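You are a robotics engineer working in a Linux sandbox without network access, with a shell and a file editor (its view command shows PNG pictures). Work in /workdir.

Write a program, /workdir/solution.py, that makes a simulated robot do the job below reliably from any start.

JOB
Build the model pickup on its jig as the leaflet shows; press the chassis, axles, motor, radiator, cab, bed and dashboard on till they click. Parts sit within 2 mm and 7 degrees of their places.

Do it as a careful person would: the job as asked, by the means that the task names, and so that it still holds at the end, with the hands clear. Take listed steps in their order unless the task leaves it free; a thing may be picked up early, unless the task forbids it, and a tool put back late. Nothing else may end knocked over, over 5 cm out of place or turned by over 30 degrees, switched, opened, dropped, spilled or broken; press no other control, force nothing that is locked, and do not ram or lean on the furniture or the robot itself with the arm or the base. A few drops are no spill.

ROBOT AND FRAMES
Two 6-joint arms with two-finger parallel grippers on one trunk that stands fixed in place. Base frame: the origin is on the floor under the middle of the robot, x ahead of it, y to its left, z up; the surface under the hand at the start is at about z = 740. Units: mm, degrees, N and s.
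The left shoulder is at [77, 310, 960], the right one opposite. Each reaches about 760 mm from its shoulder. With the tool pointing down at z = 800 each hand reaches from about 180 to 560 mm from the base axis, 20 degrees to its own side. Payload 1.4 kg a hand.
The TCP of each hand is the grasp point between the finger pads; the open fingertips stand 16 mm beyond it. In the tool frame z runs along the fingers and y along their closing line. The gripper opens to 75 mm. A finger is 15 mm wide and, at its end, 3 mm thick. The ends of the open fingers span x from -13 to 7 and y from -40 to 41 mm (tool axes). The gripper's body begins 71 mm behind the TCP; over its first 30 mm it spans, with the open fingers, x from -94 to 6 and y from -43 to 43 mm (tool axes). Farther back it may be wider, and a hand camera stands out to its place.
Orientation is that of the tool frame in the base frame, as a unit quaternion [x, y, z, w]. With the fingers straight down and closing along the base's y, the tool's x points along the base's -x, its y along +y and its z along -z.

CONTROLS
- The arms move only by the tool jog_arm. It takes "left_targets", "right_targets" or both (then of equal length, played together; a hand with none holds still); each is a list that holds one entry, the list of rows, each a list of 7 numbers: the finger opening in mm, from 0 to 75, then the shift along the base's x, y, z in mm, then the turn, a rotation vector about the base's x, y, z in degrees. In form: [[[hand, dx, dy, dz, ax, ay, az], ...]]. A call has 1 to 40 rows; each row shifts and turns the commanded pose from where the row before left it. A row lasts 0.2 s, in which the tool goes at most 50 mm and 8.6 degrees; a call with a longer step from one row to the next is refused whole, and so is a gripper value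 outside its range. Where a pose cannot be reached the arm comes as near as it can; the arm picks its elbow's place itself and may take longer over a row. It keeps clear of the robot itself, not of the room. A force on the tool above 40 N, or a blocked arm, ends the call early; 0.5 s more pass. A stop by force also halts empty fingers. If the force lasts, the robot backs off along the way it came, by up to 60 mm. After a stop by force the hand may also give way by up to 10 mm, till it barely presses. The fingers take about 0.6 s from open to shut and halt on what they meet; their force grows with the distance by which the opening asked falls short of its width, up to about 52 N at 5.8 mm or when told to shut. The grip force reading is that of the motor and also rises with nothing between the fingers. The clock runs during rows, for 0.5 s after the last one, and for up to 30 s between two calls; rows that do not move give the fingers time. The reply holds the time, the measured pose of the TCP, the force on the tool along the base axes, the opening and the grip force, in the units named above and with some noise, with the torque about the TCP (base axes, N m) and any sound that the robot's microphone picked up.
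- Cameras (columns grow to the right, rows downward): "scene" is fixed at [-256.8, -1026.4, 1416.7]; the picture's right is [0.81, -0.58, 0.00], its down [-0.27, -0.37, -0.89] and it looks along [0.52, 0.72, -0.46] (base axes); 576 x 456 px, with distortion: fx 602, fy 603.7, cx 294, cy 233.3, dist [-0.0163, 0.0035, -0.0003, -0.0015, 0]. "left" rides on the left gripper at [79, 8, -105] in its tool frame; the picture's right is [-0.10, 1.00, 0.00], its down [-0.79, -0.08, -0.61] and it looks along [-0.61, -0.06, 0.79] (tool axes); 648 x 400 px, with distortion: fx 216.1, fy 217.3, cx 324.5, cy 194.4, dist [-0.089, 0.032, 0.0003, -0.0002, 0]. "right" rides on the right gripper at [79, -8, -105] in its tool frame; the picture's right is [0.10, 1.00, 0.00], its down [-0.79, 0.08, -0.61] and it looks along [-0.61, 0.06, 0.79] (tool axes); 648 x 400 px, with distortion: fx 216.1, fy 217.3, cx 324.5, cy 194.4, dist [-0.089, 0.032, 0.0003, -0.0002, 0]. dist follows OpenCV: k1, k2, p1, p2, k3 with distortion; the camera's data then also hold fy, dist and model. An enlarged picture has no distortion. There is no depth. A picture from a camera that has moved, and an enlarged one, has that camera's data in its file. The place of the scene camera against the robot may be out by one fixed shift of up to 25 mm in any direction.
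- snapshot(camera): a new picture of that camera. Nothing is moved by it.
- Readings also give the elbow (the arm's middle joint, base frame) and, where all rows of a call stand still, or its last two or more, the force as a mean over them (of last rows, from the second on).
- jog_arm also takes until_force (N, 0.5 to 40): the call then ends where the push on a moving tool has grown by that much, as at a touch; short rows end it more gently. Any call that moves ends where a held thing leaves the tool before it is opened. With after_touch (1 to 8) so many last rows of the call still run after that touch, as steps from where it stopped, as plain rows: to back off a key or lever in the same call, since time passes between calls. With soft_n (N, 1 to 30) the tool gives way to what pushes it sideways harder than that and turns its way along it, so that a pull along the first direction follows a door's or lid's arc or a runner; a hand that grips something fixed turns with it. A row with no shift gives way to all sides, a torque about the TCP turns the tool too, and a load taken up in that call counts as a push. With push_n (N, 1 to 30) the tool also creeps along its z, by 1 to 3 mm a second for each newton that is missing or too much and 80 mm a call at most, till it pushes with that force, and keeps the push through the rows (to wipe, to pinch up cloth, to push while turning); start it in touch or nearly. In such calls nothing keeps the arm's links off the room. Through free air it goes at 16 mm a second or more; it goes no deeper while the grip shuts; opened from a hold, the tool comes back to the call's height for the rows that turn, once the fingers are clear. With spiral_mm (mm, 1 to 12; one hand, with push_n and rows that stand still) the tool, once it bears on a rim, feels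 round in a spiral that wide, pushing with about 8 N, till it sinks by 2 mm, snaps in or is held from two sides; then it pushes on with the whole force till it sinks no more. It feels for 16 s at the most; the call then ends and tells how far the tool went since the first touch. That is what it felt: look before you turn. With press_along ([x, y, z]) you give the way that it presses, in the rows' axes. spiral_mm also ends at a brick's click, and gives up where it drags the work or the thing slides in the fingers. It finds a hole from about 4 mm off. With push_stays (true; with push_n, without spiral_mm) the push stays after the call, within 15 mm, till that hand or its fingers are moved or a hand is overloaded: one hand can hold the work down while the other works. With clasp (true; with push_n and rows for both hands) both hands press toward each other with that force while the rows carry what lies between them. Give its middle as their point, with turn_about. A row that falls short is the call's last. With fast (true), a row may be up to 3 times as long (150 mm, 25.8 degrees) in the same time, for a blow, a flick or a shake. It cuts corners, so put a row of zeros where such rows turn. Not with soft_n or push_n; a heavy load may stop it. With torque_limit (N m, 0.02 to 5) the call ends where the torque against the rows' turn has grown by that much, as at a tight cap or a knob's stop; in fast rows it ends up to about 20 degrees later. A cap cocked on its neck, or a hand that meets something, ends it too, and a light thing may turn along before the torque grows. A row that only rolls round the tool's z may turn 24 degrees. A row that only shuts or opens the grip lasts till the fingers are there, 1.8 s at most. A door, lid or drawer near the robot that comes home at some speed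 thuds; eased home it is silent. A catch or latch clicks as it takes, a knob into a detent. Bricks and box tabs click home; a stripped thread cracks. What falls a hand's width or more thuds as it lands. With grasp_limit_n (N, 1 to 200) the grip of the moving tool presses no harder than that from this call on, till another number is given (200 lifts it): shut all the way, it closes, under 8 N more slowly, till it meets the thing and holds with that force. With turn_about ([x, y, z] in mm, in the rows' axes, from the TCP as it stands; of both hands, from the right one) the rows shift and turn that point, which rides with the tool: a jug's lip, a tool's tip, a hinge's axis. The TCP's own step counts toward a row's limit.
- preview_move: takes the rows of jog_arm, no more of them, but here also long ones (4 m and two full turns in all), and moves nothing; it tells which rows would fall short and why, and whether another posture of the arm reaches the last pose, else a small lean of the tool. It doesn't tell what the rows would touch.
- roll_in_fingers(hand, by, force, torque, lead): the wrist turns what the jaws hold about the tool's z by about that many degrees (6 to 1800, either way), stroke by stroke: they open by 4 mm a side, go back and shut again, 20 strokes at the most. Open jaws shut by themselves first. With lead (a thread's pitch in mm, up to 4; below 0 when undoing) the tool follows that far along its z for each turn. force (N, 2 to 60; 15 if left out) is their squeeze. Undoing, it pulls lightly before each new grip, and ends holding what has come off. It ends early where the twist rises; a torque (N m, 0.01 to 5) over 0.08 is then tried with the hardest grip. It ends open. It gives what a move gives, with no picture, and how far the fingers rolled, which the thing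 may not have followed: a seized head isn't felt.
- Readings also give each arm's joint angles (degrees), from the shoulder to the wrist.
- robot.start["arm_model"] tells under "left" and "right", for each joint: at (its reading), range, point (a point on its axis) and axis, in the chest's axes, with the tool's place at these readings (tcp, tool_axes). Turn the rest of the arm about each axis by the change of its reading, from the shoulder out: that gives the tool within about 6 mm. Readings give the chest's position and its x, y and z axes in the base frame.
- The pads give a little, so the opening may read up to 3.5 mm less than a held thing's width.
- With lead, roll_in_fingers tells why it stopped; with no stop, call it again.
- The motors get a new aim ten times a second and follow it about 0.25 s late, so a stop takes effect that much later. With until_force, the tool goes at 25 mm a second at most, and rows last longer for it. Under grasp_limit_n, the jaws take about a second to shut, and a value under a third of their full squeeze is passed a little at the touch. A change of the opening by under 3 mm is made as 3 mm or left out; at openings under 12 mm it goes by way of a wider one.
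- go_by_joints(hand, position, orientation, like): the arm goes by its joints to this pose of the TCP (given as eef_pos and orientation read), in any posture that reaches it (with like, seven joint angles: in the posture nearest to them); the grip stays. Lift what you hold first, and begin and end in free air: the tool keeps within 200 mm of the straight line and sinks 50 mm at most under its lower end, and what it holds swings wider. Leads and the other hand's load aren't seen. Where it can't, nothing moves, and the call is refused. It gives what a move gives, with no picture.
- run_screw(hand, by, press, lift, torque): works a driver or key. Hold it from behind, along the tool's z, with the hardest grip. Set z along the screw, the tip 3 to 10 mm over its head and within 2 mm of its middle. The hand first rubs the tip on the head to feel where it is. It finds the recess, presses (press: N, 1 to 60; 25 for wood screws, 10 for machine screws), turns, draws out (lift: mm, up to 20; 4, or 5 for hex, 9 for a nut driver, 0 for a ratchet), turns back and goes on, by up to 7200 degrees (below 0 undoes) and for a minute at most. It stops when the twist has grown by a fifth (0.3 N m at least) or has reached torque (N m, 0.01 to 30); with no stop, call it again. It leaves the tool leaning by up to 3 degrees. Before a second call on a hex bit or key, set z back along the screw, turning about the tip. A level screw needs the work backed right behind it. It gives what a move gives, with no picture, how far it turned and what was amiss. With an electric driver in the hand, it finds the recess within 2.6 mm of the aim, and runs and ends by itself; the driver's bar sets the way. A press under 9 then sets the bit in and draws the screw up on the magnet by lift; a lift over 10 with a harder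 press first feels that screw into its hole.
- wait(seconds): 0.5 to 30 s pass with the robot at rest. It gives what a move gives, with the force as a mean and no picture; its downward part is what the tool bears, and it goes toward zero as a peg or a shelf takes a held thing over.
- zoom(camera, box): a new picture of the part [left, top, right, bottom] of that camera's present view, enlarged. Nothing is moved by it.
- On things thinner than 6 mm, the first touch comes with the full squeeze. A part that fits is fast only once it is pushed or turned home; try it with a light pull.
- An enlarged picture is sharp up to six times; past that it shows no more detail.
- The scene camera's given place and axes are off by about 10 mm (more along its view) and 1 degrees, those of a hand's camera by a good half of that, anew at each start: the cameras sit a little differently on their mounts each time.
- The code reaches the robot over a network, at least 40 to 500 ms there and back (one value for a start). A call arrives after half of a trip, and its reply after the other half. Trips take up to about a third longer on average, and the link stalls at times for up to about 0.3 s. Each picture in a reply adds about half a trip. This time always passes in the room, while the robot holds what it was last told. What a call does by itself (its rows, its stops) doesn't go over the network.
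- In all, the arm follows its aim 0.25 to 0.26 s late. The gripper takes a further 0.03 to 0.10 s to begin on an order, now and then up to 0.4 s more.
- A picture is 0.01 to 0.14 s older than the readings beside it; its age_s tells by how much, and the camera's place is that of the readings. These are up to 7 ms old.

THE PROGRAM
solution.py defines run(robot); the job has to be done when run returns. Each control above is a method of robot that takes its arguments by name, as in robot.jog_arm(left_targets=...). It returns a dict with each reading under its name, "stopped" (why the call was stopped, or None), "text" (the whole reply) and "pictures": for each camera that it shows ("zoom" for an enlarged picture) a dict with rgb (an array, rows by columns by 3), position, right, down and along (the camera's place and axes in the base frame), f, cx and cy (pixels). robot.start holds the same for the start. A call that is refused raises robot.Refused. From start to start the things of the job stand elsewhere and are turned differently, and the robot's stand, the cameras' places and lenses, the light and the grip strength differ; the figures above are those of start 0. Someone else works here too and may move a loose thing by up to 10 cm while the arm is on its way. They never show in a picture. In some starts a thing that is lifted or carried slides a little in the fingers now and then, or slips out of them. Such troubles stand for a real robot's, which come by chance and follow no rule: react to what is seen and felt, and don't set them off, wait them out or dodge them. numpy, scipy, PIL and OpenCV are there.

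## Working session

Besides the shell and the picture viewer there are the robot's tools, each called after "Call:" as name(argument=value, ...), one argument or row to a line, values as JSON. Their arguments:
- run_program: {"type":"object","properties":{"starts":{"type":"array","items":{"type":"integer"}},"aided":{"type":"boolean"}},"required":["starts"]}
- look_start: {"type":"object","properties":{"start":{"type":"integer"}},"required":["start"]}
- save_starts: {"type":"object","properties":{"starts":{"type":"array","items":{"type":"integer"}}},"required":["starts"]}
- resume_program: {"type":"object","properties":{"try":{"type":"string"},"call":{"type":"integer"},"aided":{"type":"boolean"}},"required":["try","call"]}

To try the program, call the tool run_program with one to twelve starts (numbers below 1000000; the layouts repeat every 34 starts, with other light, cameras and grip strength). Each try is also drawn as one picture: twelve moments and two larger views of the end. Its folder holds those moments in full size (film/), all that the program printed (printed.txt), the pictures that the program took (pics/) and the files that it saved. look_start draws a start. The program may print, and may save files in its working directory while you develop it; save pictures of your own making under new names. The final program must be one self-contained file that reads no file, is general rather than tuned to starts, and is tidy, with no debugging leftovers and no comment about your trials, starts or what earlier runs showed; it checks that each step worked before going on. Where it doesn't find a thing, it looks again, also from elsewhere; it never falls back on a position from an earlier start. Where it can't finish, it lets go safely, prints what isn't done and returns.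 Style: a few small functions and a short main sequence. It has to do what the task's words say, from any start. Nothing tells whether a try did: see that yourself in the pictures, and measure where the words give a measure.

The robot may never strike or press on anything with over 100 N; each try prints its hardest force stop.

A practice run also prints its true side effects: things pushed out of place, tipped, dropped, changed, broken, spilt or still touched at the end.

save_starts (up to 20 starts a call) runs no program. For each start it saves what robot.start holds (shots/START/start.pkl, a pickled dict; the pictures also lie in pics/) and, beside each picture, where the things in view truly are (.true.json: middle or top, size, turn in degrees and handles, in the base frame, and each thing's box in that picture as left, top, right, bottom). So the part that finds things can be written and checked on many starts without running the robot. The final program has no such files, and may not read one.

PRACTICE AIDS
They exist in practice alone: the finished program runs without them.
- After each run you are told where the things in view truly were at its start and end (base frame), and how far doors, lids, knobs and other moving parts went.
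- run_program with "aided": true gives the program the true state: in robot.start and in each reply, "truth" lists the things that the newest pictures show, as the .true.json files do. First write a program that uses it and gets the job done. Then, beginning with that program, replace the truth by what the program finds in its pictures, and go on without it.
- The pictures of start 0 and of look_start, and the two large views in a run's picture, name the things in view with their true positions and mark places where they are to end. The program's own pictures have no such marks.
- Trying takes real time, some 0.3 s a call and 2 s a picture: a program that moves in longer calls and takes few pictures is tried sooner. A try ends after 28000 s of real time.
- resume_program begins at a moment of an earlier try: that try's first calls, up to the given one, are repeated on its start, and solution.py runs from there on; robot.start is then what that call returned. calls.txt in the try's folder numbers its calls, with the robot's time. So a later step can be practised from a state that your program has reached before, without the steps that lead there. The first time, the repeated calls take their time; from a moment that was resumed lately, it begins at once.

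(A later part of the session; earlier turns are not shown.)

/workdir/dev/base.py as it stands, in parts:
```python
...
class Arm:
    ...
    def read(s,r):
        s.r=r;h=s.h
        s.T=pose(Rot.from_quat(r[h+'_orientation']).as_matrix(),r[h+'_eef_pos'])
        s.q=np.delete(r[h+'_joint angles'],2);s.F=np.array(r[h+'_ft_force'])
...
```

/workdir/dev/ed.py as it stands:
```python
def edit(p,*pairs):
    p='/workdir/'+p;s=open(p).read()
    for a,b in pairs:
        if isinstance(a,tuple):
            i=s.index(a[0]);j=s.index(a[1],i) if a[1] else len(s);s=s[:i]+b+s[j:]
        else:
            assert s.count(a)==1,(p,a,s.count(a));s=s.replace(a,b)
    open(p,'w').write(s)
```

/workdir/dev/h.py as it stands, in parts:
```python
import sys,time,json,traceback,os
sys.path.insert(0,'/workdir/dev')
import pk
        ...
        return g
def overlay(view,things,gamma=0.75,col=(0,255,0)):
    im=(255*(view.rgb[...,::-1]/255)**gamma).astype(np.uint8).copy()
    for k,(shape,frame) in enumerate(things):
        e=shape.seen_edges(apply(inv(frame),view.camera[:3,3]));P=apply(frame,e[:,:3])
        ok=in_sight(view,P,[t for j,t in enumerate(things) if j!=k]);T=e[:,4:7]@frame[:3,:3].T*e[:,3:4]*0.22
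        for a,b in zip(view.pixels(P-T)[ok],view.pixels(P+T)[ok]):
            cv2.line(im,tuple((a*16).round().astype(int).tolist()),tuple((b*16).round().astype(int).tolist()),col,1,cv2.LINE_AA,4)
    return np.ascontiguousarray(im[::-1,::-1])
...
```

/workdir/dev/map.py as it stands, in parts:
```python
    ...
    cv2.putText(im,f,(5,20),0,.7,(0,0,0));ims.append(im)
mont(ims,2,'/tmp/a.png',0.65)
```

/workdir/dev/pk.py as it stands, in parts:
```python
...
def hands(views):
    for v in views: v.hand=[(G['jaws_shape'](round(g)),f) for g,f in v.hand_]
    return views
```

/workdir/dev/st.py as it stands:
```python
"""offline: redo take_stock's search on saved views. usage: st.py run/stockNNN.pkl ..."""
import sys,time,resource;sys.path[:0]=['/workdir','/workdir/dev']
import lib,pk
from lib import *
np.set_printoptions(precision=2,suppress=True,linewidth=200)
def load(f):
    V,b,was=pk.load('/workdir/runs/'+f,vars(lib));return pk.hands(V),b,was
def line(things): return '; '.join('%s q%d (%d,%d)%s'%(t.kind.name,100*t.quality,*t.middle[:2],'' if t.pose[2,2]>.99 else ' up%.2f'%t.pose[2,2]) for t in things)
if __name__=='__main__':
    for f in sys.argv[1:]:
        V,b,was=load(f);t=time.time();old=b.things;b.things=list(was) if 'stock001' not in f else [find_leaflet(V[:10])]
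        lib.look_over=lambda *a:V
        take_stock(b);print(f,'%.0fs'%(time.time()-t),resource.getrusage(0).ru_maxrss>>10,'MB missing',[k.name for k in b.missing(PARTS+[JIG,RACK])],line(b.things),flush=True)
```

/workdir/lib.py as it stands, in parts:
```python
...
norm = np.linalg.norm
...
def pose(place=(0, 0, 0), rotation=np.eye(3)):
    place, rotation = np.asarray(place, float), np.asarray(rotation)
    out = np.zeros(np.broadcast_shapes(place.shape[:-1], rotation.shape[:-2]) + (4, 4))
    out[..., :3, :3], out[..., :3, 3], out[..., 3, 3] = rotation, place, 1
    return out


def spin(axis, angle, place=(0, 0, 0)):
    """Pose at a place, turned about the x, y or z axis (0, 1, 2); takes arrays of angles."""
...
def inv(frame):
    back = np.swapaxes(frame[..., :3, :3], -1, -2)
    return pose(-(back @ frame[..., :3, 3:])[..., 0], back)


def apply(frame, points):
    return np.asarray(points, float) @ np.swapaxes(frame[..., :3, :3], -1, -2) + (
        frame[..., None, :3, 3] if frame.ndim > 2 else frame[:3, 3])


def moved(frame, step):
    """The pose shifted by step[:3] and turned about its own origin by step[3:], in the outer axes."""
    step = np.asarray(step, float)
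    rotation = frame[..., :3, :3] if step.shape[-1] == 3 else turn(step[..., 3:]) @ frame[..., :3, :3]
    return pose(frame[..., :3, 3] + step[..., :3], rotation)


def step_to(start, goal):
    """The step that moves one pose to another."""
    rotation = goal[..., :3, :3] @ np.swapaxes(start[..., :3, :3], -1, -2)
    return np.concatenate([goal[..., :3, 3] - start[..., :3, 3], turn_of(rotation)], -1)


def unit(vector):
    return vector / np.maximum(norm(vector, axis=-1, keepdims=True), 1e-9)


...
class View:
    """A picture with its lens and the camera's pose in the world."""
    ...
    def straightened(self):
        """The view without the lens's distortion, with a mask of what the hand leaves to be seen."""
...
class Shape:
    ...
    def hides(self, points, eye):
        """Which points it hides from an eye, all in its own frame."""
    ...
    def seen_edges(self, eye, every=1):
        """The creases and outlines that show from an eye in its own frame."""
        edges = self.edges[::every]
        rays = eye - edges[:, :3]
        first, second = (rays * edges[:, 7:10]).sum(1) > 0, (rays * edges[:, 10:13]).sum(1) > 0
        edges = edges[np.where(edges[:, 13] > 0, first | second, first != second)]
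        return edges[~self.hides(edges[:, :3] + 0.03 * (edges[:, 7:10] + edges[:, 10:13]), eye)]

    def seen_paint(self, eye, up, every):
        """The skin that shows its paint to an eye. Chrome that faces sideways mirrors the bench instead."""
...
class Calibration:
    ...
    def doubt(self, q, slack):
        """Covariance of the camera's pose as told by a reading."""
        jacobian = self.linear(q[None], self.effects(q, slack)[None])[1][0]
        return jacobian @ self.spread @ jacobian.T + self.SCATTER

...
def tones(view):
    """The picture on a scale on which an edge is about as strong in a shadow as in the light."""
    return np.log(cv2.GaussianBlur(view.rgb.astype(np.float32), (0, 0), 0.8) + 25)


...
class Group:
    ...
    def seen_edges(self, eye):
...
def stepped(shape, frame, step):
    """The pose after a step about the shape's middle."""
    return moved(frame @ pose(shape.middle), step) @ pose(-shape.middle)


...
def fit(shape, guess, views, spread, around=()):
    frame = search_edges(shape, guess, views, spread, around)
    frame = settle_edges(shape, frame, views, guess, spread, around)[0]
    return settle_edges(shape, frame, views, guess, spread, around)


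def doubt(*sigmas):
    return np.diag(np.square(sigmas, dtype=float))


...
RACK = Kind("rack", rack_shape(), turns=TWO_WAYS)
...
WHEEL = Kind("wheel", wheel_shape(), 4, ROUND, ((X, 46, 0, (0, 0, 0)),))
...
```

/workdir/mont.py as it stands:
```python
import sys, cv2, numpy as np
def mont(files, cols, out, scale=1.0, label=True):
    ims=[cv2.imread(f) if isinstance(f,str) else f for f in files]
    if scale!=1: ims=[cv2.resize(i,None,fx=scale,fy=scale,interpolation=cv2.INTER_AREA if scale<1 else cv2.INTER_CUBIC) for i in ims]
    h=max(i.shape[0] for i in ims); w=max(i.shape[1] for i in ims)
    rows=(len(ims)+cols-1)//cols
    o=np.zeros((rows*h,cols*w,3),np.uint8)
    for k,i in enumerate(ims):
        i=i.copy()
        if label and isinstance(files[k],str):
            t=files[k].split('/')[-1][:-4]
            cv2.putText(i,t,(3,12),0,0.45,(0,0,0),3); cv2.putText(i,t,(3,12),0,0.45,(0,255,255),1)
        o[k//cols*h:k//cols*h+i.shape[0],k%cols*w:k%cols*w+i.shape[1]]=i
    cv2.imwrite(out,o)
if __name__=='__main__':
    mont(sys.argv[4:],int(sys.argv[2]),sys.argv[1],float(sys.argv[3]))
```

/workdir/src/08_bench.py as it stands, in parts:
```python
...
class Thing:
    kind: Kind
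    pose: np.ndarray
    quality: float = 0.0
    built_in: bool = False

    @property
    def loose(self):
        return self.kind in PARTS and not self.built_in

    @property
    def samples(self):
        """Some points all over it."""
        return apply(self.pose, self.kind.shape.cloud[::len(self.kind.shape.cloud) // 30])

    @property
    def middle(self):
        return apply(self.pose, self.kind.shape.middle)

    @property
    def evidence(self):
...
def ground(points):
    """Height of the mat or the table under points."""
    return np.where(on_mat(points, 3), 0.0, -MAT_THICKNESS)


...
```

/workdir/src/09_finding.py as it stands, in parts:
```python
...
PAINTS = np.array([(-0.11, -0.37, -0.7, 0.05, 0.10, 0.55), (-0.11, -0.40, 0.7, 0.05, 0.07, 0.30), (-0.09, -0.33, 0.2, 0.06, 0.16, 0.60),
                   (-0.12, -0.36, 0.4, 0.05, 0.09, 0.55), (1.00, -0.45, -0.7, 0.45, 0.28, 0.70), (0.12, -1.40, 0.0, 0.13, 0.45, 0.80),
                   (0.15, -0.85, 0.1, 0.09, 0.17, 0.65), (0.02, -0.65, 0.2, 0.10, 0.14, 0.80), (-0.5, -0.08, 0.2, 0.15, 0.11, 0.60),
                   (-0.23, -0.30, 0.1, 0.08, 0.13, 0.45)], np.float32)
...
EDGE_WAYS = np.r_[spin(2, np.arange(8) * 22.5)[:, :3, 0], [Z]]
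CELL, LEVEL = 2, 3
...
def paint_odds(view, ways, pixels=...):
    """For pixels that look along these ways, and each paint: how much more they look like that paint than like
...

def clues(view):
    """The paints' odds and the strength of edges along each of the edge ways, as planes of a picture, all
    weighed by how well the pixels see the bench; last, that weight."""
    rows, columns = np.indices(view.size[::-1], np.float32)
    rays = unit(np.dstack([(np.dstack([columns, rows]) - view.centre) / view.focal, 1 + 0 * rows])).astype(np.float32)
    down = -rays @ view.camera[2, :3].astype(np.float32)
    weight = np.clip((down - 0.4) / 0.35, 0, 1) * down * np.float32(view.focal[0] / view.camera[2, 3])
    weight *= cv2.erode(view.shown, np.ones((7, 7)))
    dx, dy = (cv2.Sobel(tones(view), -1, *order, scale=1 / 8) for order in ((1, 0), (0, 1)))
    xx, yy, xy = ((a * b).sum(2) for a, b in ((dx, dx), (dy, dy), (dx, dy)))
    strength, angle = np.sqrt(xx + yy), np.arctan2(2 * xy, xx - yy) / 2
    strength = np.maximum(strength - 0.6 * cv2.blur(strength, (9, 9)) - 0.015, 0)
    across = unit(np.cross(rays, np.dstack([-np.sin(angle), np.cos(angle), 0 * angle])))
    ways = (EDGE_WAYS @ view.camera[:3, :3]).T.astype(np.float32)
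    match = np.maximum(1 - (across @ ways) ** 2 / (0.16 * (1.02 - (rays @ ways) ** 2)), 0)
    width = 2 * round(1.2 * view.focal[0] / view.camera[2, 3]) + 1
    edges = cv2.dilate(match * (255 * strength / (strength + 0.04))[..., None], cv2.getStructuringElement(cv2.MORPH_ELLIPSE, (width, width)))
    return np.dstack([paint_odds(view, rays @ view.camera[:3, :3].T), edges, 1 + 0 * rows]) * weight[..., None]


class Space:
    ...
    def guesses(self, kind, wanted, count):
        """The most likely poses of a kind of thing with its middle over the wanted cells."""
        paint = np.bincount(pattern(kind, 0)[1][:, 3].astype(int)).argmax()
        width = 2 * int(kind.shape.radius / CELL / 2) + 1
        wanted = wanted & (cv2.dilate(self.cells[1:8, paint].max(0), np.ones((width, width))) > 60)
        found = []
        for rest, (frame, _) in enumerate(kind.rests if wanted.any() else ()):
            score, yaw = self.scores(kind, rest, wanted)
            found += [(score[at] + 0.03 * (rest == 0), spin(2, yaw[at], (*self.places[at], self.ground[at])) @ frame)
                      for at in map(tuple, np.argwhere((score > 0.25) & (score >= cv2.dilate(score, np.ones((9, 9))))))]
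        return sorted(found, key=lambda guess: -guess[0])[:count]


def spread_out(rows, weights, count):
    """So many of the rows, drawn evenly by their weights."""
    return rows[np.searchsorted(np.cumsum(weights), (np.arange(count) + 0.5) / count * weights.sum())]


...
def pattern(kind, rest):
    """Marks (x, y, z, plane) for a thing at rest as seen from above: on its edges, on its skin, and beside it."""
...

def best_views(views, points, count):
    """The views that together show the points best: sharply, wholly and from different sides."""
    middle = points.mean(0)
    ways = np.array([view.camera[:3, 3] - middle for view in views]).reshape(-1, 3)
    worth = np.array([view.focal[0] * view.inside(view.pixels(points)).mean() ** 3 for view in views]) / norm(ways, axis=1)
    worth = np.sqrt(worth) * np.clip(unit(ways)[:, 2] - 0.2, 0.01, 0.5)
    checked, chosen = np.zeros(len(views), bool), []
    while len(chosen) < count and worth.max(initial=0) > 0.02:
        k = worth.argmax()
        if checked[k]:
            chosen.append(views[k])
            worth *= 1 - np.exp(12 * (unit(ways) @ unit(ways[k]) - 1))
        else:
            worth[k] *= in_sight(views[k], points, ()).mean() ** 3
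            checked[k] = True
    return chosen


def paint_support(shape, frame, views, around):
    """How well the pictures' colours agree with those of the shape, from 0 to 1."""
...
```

```bash
cd /workdir; export OMP_NUM_THREADS=1 OPENBLAS_NUM_THREADS=1; cat build.py; cat > src/09b_tumbled.py <<'E'


# ---------------------------------------------------------------- finding a part that lies anyhow

EYE_WAYS = (spin(2, np.arange(90) * 137.5) @ spin(1, np.degrees(np.arccos(np.linspace(-0.99, 0.99, 90)))))[:, :3, 2]


@lru_cache(None)
def aspects(kind):
    """For each eye way, marks (x, y, z, paint) on a kind of part: 32 on its edges, 32 a step along those, 24 on its skin, 16 beside it."""
    shape, found = kind.shape, []
    for way in EYE_WAYS:
        eye = shape.middle + 400 * way
        edges, skin = shape.seen_edges(eye, 2), shape.seen_paint(eye, way, 5)
        edges = spread_out(edges, edges[:, 3] * norm(np.cross(edges[:, 4:7], way), axis=1), 32)
        skin, across = spread_out(skin, abs(skin[:, 3:6] @ way), 24), 4 * unit(np.cross(edges[:, 4:7], way))
        beside = np.r_[edges[:, :3] + across, edges[:, :3] - across]
        beside = spread_out(beside, 1.001 - shape.hides(2 * beside - eye, eye), 16)
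        paints = np.r_[np.zeros(64), skin[:, 7], np.full(16, main_paint(kind))]
        found.append(np.c_[np.r_[edges[:, :3], edges[:, :3] + edges[:, 4:7], skin[:, :3], beside], paints])
    return np.array(found, np.float32)


class Sight:
    """The paints' odds in a view, and its edges in eight directions, smeared so that a rough pose meets them."""

    def __init__(self, view, middle):
        self.view = view = view.straightened()
        rays, strength, angle = edges_in(view)
        edges = np.maximum(1 - (np.sin(angle[..., None] - np.arange(8) * np.pi / 8) / 0.4) ** 2, 0) * strength[..., None]
        widths = 2 * np.rint(np.array([0.7, 1.8, 3.5]) * view.focal[0] / norm(view.camera[:3, 3] - middle)).astype(int) + 1
        edges = sum(cv2.dilate(edges, cv2.getStructuringElement(cv2.MORPH_ELLIPSE, (width, width))) for width in widths) / 3
        self.planes = np.dstack([paint_odds(view, rays @ view.camera[:3, :3].T) / 255, edges]).astype(np.float32)
        self.planes[view.shown == 0] = self.planes[[0, -1]] = self.planes[:, [0, -1]] = 0.2

    def at(self, pixels, planes):
        columns, rows = ((pixels[..., k] + 0.5).clip(0, self.view.size[k] - 1).astype(np.int32) for k in (0, 1))
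        return self.planes.take((rows * self.view.size[0] + columns) * self.planes.shape[2] + planes.astype(np.int32))

    def scores(self, kind, frames):
        """How well a kind of part fits in these poses."""
        eyes = apply(inv(frames), [self.view.camera[:3, 3]])[:, 0] - kind.shape.middle
        marks, lenses = aspects(kind)[(eyes @ EYE_WAYS.T).argmax(1)], (self.view.lens @ inv(self.view.camera)[:3] @ frames).astype(np.float32)
        pixels = marks[..., :3] @ np.swapaxes(lenses[..., :3], 1, 2) + lenses[:, None, :, 3]
        pixels = pixels[..., :2] / np.maximum(pixels[..., 2:], 1)
        dx, dy = np.moveaxis(pixels[:, 32:64] - pixels[:, :32], -1, 0)
        on_edges = self.at(pixels[:, :32], len(PAINTS) + 1 + np.rint(np.arctan2(dx, -dy) * 8 / np.pi) % 8)
        painted = self.at(pixels[:, 64:], marks[:, 64:, 3])
        return on_edges.mean(1) + 0.5 * (painted[:, :24].mean(1) - painted[:, 24:].mean(1))


def solid_cells(things, low, size):
    """Which cells of a cube are filled by the things or by the bench."""
    places = low + CELL * np.moveaxis(np.indices((size,) * 3), 0, -1)
    cells = places[..., 2] < ground(places) - 1.5
    for thing in things:
        inner = np.rint((thing.inner - low) / CELL).astype(int)
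        cells[tuple(inner[((inner >= 0) & (inner < size)).all(1)].T)] = True
    return cells


def tumbled_guesses(kind, views, middle, others, guesses, reach=45):
    """Likely poses of a part near a place, turned any way and at any height: tries that are drawn at random
    where the views show its paint are bettered step by step, and the worse half is dropped after each step."""
    rng, shape, sights = np.random.default_rng(0), kind.shape, [Sight(view, middle) for view in views]
    low, inner = middle - 120, Thing(kind, pose()).inner[::len(shape.skin) // 24]
    solid = solid_cells(others, low, 240 // CELL)

    def sunk(points):
        return solid[tuple(np.moveaxis(np.rint((points - low) / CELL).astype(int).clip(0, len(solid) - 1), -1, 0))]

    def scores(frames):
        return np.mean([sight.scores(kind, frames) for sight in sights], 0) - sunk(apply(frames, inner)).mean(1)

    places = rng.uniform(np.r_[middle[:2] - reach, -10], np.r_[middle[:2] + reach, 115], (100000, 3))
    odds = np.prod([sight.at(sight.view.pixels(places), np.array(main_paint(kind))) + 0.03 for sight in sights], 0)
    places = spread_out(places, odds * ~sunk(places), 16000)
    rests = np.array([rest for rest, _ in kind.rests])
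    frames = spin(2, rng.uniform(0, 360, len(places))) @ rests[rng.integers(len(rests), size=len(places))]
    frames = moved(frames, np.c_[0 * places, rng.normal(size=places.shape) * rng.choice([150, 800], (len(places), 1)) / shape.radius ** 0.8])
    frames = pose(places, frames[:, :3, :3]) @ pose(-inner[rng.integers(len(inner), size=len(places))])
    frames = np.r_[frames, guesses]
    best = np.concatenate([scores(some) for some in np.array_split(frames, 4)])
    for count, size in zip((512, 256, 128, 64, 32, 16), (5, 4, 3, 2, 1.4, 0.9)):
        order = np.argsort(-best)[:count]
        frames, best = frames[order], best[order]
        for _ in range(3):
            steps = rng.normal(size=(2048 // count + 4, count, 6)) * size * np.repeat([0.6, 70 / shape.radius], 3)
            tries = np.concatenate([[frames], stepped(shape, frames, steps)])
            worth = np.r_[[best], scores(tries[1:].reshape(-1, 4, 4)).reshape(-1, count)]
            frames, best = tries[worth.argmax(0), np.arange(count)], worth.max(0)
    found = []
    for frame in frames[np.argsort(-best)]:
        if all(norm(step_to(other @ kind.turns, frame) * np.repeat([1, 0.3], 3), axis=1).min() > 5 for other in found):
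            found.append(frame)
    return found[:5]
E
python - <<'E'
import sys;sys.path.insert(0,'dev')
from ed import edit
edit('src/09_finding.py',
(('def clues(view):','    ways = (EDGE_WAYS'),'''def edges_in(view):
    """For each pixel of a straightened view: its ray, how clear an edge it lies on (0 to 1), and the direction across that."""
    rows, columns = np.indices(view.size[::-1], np.float32)
    rays = unit(np.dstack([(np.dstack([columns, rows]) - view.centre) / view.focal, 1 + 0 * rows])).astype(np.float32)
    dx, dy = (cv2.Sobel(tones(view), -1, *order, scale=1 / 8) for order in ((1, 0), (0, 1)))
    xx, yy, xy = ((a * b).sum(2) for a, b in ((dx, dx), (dy, dy), (dx, dy)))
    strength = np.sqrt(xx + yy)
    strength = np.maximum(strength - 0.6 * cv2.blur(strength, (9, 9)) - 0.015, 0)
    return rays, strength / (strength + 0.04), np.arctan2(2 * xy, xx - yy) / 2


def clues(view):
    """The paints' odds and the strength of edges along each of the edge ways, as planes of a picture, all
    weighed by how well the pixels see the bench; last, that weight."""
    rays, strength, angle = edges_in(view)
    down = -rays @ view.camera[2, :3].astype(np.float32)
    weight = np.clip((down - 0.4) / 0.35, 0, 1) * down * np.float32(view.focal[0] / view.camera[2, 3])
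    weight *= cv2.erode(view.shown, np.ones((7, 7)))
    across = unit(np.cross(rays, np.dstack([-np.sin(angle), np.cos(angle), 0 * angle])))
'''),
('match * (255 * strength / (strength + 0.04))[..., None]','match * 255 * strength[..., None]'),
('edges, 1 + 0 * rows]) * weight','edges, 1 + 0 * down]) * weight'),
('''        paint = np.bincount(pattern(kind, 0)[1][:, 3].astype(int)).argmax()
        width''','        width'),('self.cells[1:8, paint]','self.cells[1:8, main_paint(kind)]'),
('def best_views(','''def main_paint(kind):
    return np.bincount(pattern(kind, 0)[1][:, 3].astype(int)).argmax()


def best_views('''))
edit('src/08_bench.py',('''    @property
    def middle(self):''','''    @property
    def inner(self):
        """Points just under its skin."""
        return apply(self.pose, self.kind.shape.skin[:, :3] - 1.3 * self.kind.shape.skin[:, 3:6])

    @property
    def middle(self):'''))
E
cat > dev/tum.py <<'E'
"""free search on saved inspects: tum.py RUN/o/NNN_inspect*.pkl ..."""
import sys,glob;sys.path[:0]=['/workdir','/workdir/dev']
from st import *
from mont import mont
src=open('dev/h.py').read();exec(src[src.index('def overlay'):src.index('SHOTS=')])
ims=[]
for f in [f for a in sys.argv[1:] for f in sorted(glob.glob('runs/'+a))]:
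    _,_,(V,things,k,was)=pk.load(f,vars(lib));V=pk.hands(V);th=things[k];kind=th.kind;others=[o for o in things if o is not th and (o.kind,kind)!=(RACK,WHEEL)]
    wide=[v for v in V if v.dist.any()];around=[(o.kind.shape,o.pose) for o in things if o is not th];mid=apply(was,kind.shape.middle)
    aspects(kind);t=time.time();G=tumbled_guesses(kind,wide,mid,others,[was]);t1=time.time()-t;R=[]
    for g in G:
        vs=best_views(V,Thing(kind,g).samples,4);fr,_,sup=fit(kind.shape,g,vs,doubt(1.5,1.5,1.5,*[100/kind.shape.radius]*3),around)
        R.append(Thing(kind,fr,np.nan_to_num(sup)+.3*(paint_support(kind.shape,fr,vs,around)-.6)))
    off=lambda p:min((norm(d[:3]).round(1),norm(d[3:]).round()) for d in step_to(th.pose@kind.turns@pose(kind.shape.middle),p@pose(kind.shape.middle)) if norm(d[3:])<=norm(step_to(th.pose@kind.turns,p)[:,3:],axis=1).min()+1e-6)
    print(f[9:-4],'q%.2f'%th.quality,'%.1fs'%t1,' | '.join('q%.2f z%.0f up%.2f %g/%g'%(r.quality,r.middle[2],r.pose[2,2],*off(r.pose)) for r in R),flush=True)
    b=max(R,key=lambda r:r.quality)
    for v in wide[:2]:
        c=v.pixels(b.middle);h=int(max(45,1.3*kind.shape.radius*v.focal[0]/norm(v.camera[:3,3]-b.middle)));s=150/h
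        z=View({'rgb':cv2.warpAffine(v.rgb,np.array([[s,0,150-s*c[0]],[0,s,150-s*c[1]]]),(300,300),flags=cv2.INTER_CUBIC),'f':v.focal[0]*s,'fy':v.focal[1]*s,'cx':150+s*(v.centre[0]-c[0]),'cy':150+s*(v.centre[1]-c[1]),'dist':v.dist},v.camera)
        ims.append(overlay(z,[(kind.shape,b.pose)]))
mont(ims[:16],4,'/tmp/a.png')
E
python build.py; python dev/tum.py '042_start35/o/005_insp*.pkl' '042_start35/o/008_insp*.pkl' '042_start36/o/102_insp*.pkl' '042_start51/o/096_insp*.pkl' '042_start42/o/061_insp*.pkl' '042_start41/o/122_insp*.pkl' '042_start41/o/091_insp*.pkl' 
```

```text
import glob,sys
src=''.join(open(f).read() for f in sorted(glob.glob('/workdir/src/*.py')))
extra=''.join('\n\n'+open(f).read() for f in sys.argv[1:])
open('/workdir/solution.py','w').write(src+extra)
open('/workdir/lib.py','w').write(src)
start35/o/005_inspect_chassis q0.78 0.9s q0.67 z12 up1.00 71.2/2 | q0.63 z12 up-1.00 71.6/179 | q0.56 z9 up-1.00 75.1/179 | q0.54 z20 up-0.97 64.9/169 | q0.43 z24 up-0.98 59.5/180
start35/o/008_inspect_chassis q0.54 0.9s q0.64 z11 up-1.00 2.1/175 | q0.79 z13 up0.97 4.2/14 | q0.45 z10 up-0.89 1.3/153 | q0.60 z16 up1.00 6.9/4 | q0.55 z11 up-1.00 1.9/179
start36/o/102_inspect_seat q0.71 1.0s q0.70 z74 up1.00 0.1/1 | q0.70 z74 up1.00 0.1/1 | q0.29 z76 up-0.38 3.5/168 | q0.28 z75 up0.20 9/173 | q0.45 z62 up0.27 13.9/179
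start51/o/096_inspect_seat q0.70 1.0s q0.74 z71 up0.90 14/28 | q0.39 z76 up0.93 13.2/23 | q0.41 z73 up0.97 9.3/12 | q0.37 z64 up-0.19 18.8/122 | q0.40 z74 up0.95 13.9/94Traceback (most recent call last):
  File "/workdir/dev/tum.py", line 10, in <module>
    aspects(kind);t=time.time();G=tumbled_guesses(kind,wide,mid,others,[was]);t1=time.time()-t;R=[]
                                  ~~~~~~~~~~~~~~~^^^^^^^^^^^^^^^^^^^^^^^^^^^^
  File "/workdir/lib.py", line 1694, in tumbled_guesses
    places = spread_out(places, odds * ~sunk(places), 16000)
  File "/workdir/lib.py", line 1493, in spread_out
    return rows[np.searchsorted(np.cumsum(weights), (np.arange(count) + 0.5) / count * weights.sum())]
           ~~~~^^^^^^^^^^^^^^^^^^^^^^^^^^^^^^^^^^^^^^^^^^^^^^^^^^^^^^^^^^^^^^^^^^^^^^^^^^^^^^^^^^^^^^^
IndexError: index 100000 is out of bounds for axis 0 with size 100000
```

```bash
cd /workdir; export OMP_NUM_THREADS=1 OPENBLAS_NUM_THREADS=1; python - <<'E'
import sys;sys.path.insert(0,'dev')
from ed import edit
edit('src/09_finding.py',('''    return rows[np.searchsorted(np.cumsum(weights), (np.arange(count) + 0.5) / count * weights.sum())]''','''    sums = np.cumsum(weights, dtype=float)
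    return rows[np.searchsorted(sums, (np.arange(count) + 0.5) / count * sums[-1])]'''))
E
python build.py; python dev/tum.py '042_start35/o/005_insp*.pkl' '042_start35/o/008_insp*.pkl' '042_start36/o/102_insp*.pkl' '042_start51/o/096_insp*.pkl' '042_start42/o/061_insp*.pkl' '042_start41/o/122_insp*.pkl' '042_start41/o/091_insp*.pkl' | tail -3; python mont.py /tmp/a.png 1 0.8 /tmp/a.png
```

```text
start42/o/061_inspect_radiator q0.68 1.0s q0.69 z7 up-0.05 0/0 | q0.62 z6 up-0.06 0.5/179
start41/o/122_inspect_windshield q0.66 1.0s q0.60 z-2 up-0.30 0.9/4 | q0.59 z-2 up-0.25 1.2/7
start41/o/091_inspect_seat q0.72 1.0s q0.47 z20 up-0.66 55.6/161 | q0.50 z57 up0.16 58.4/113 | q0.30 z78 up0.30 71.6/171 | q0.32 z71 up-0.60 59.2/160 | q0.36 z71 up0.94 61.6/94
```

View /tmp/a.png

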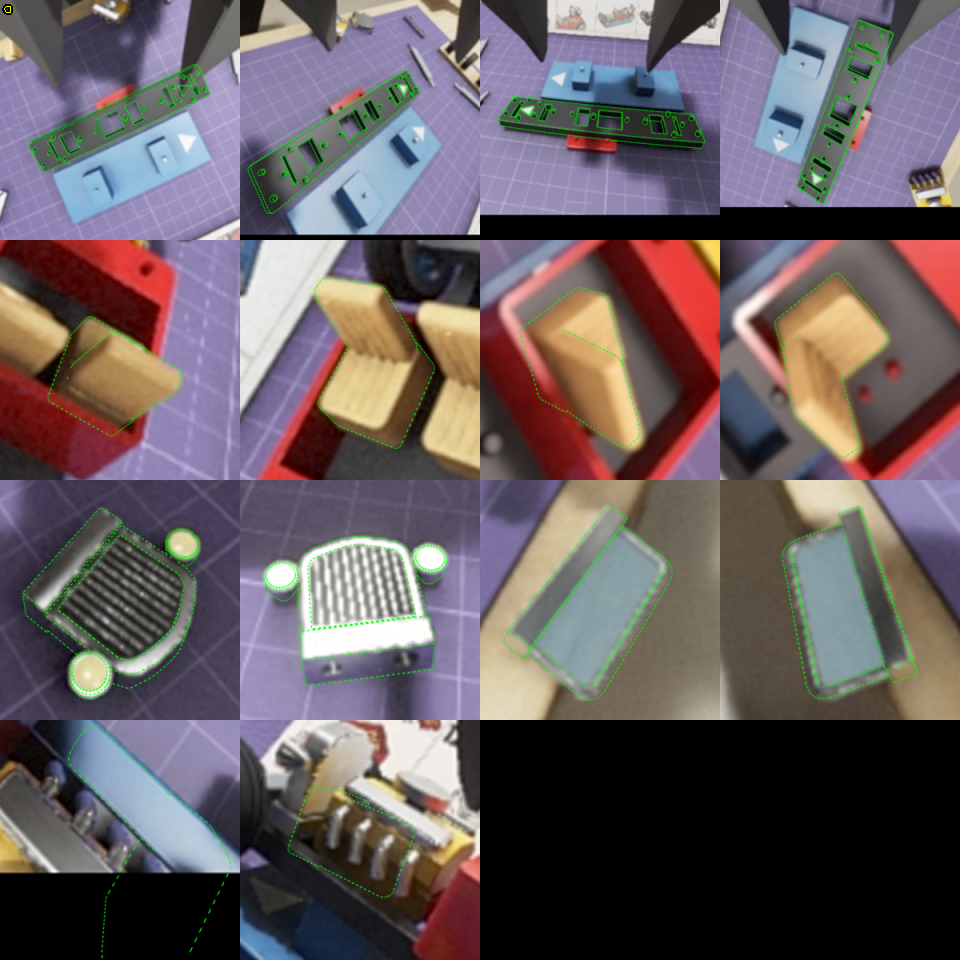

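```bash
cd /workdir; wc -l src/*.py
```

```text
   127 src/01_geometry.py
   173 src/02_views.py
   192 src/03_shapes.py
   124 src/04_parts.py
   286 src/05_arm.py
   132 src/06_fitting.py
   115 src/07_kinds.py
   209 src/08_bench.py
   260 src/09_finding.py
    96 src/09b_tumbled.py
    72 src/10_survey.py
   228 src/11_planning.py
   412 src/12_handling.py
  2426 total
```

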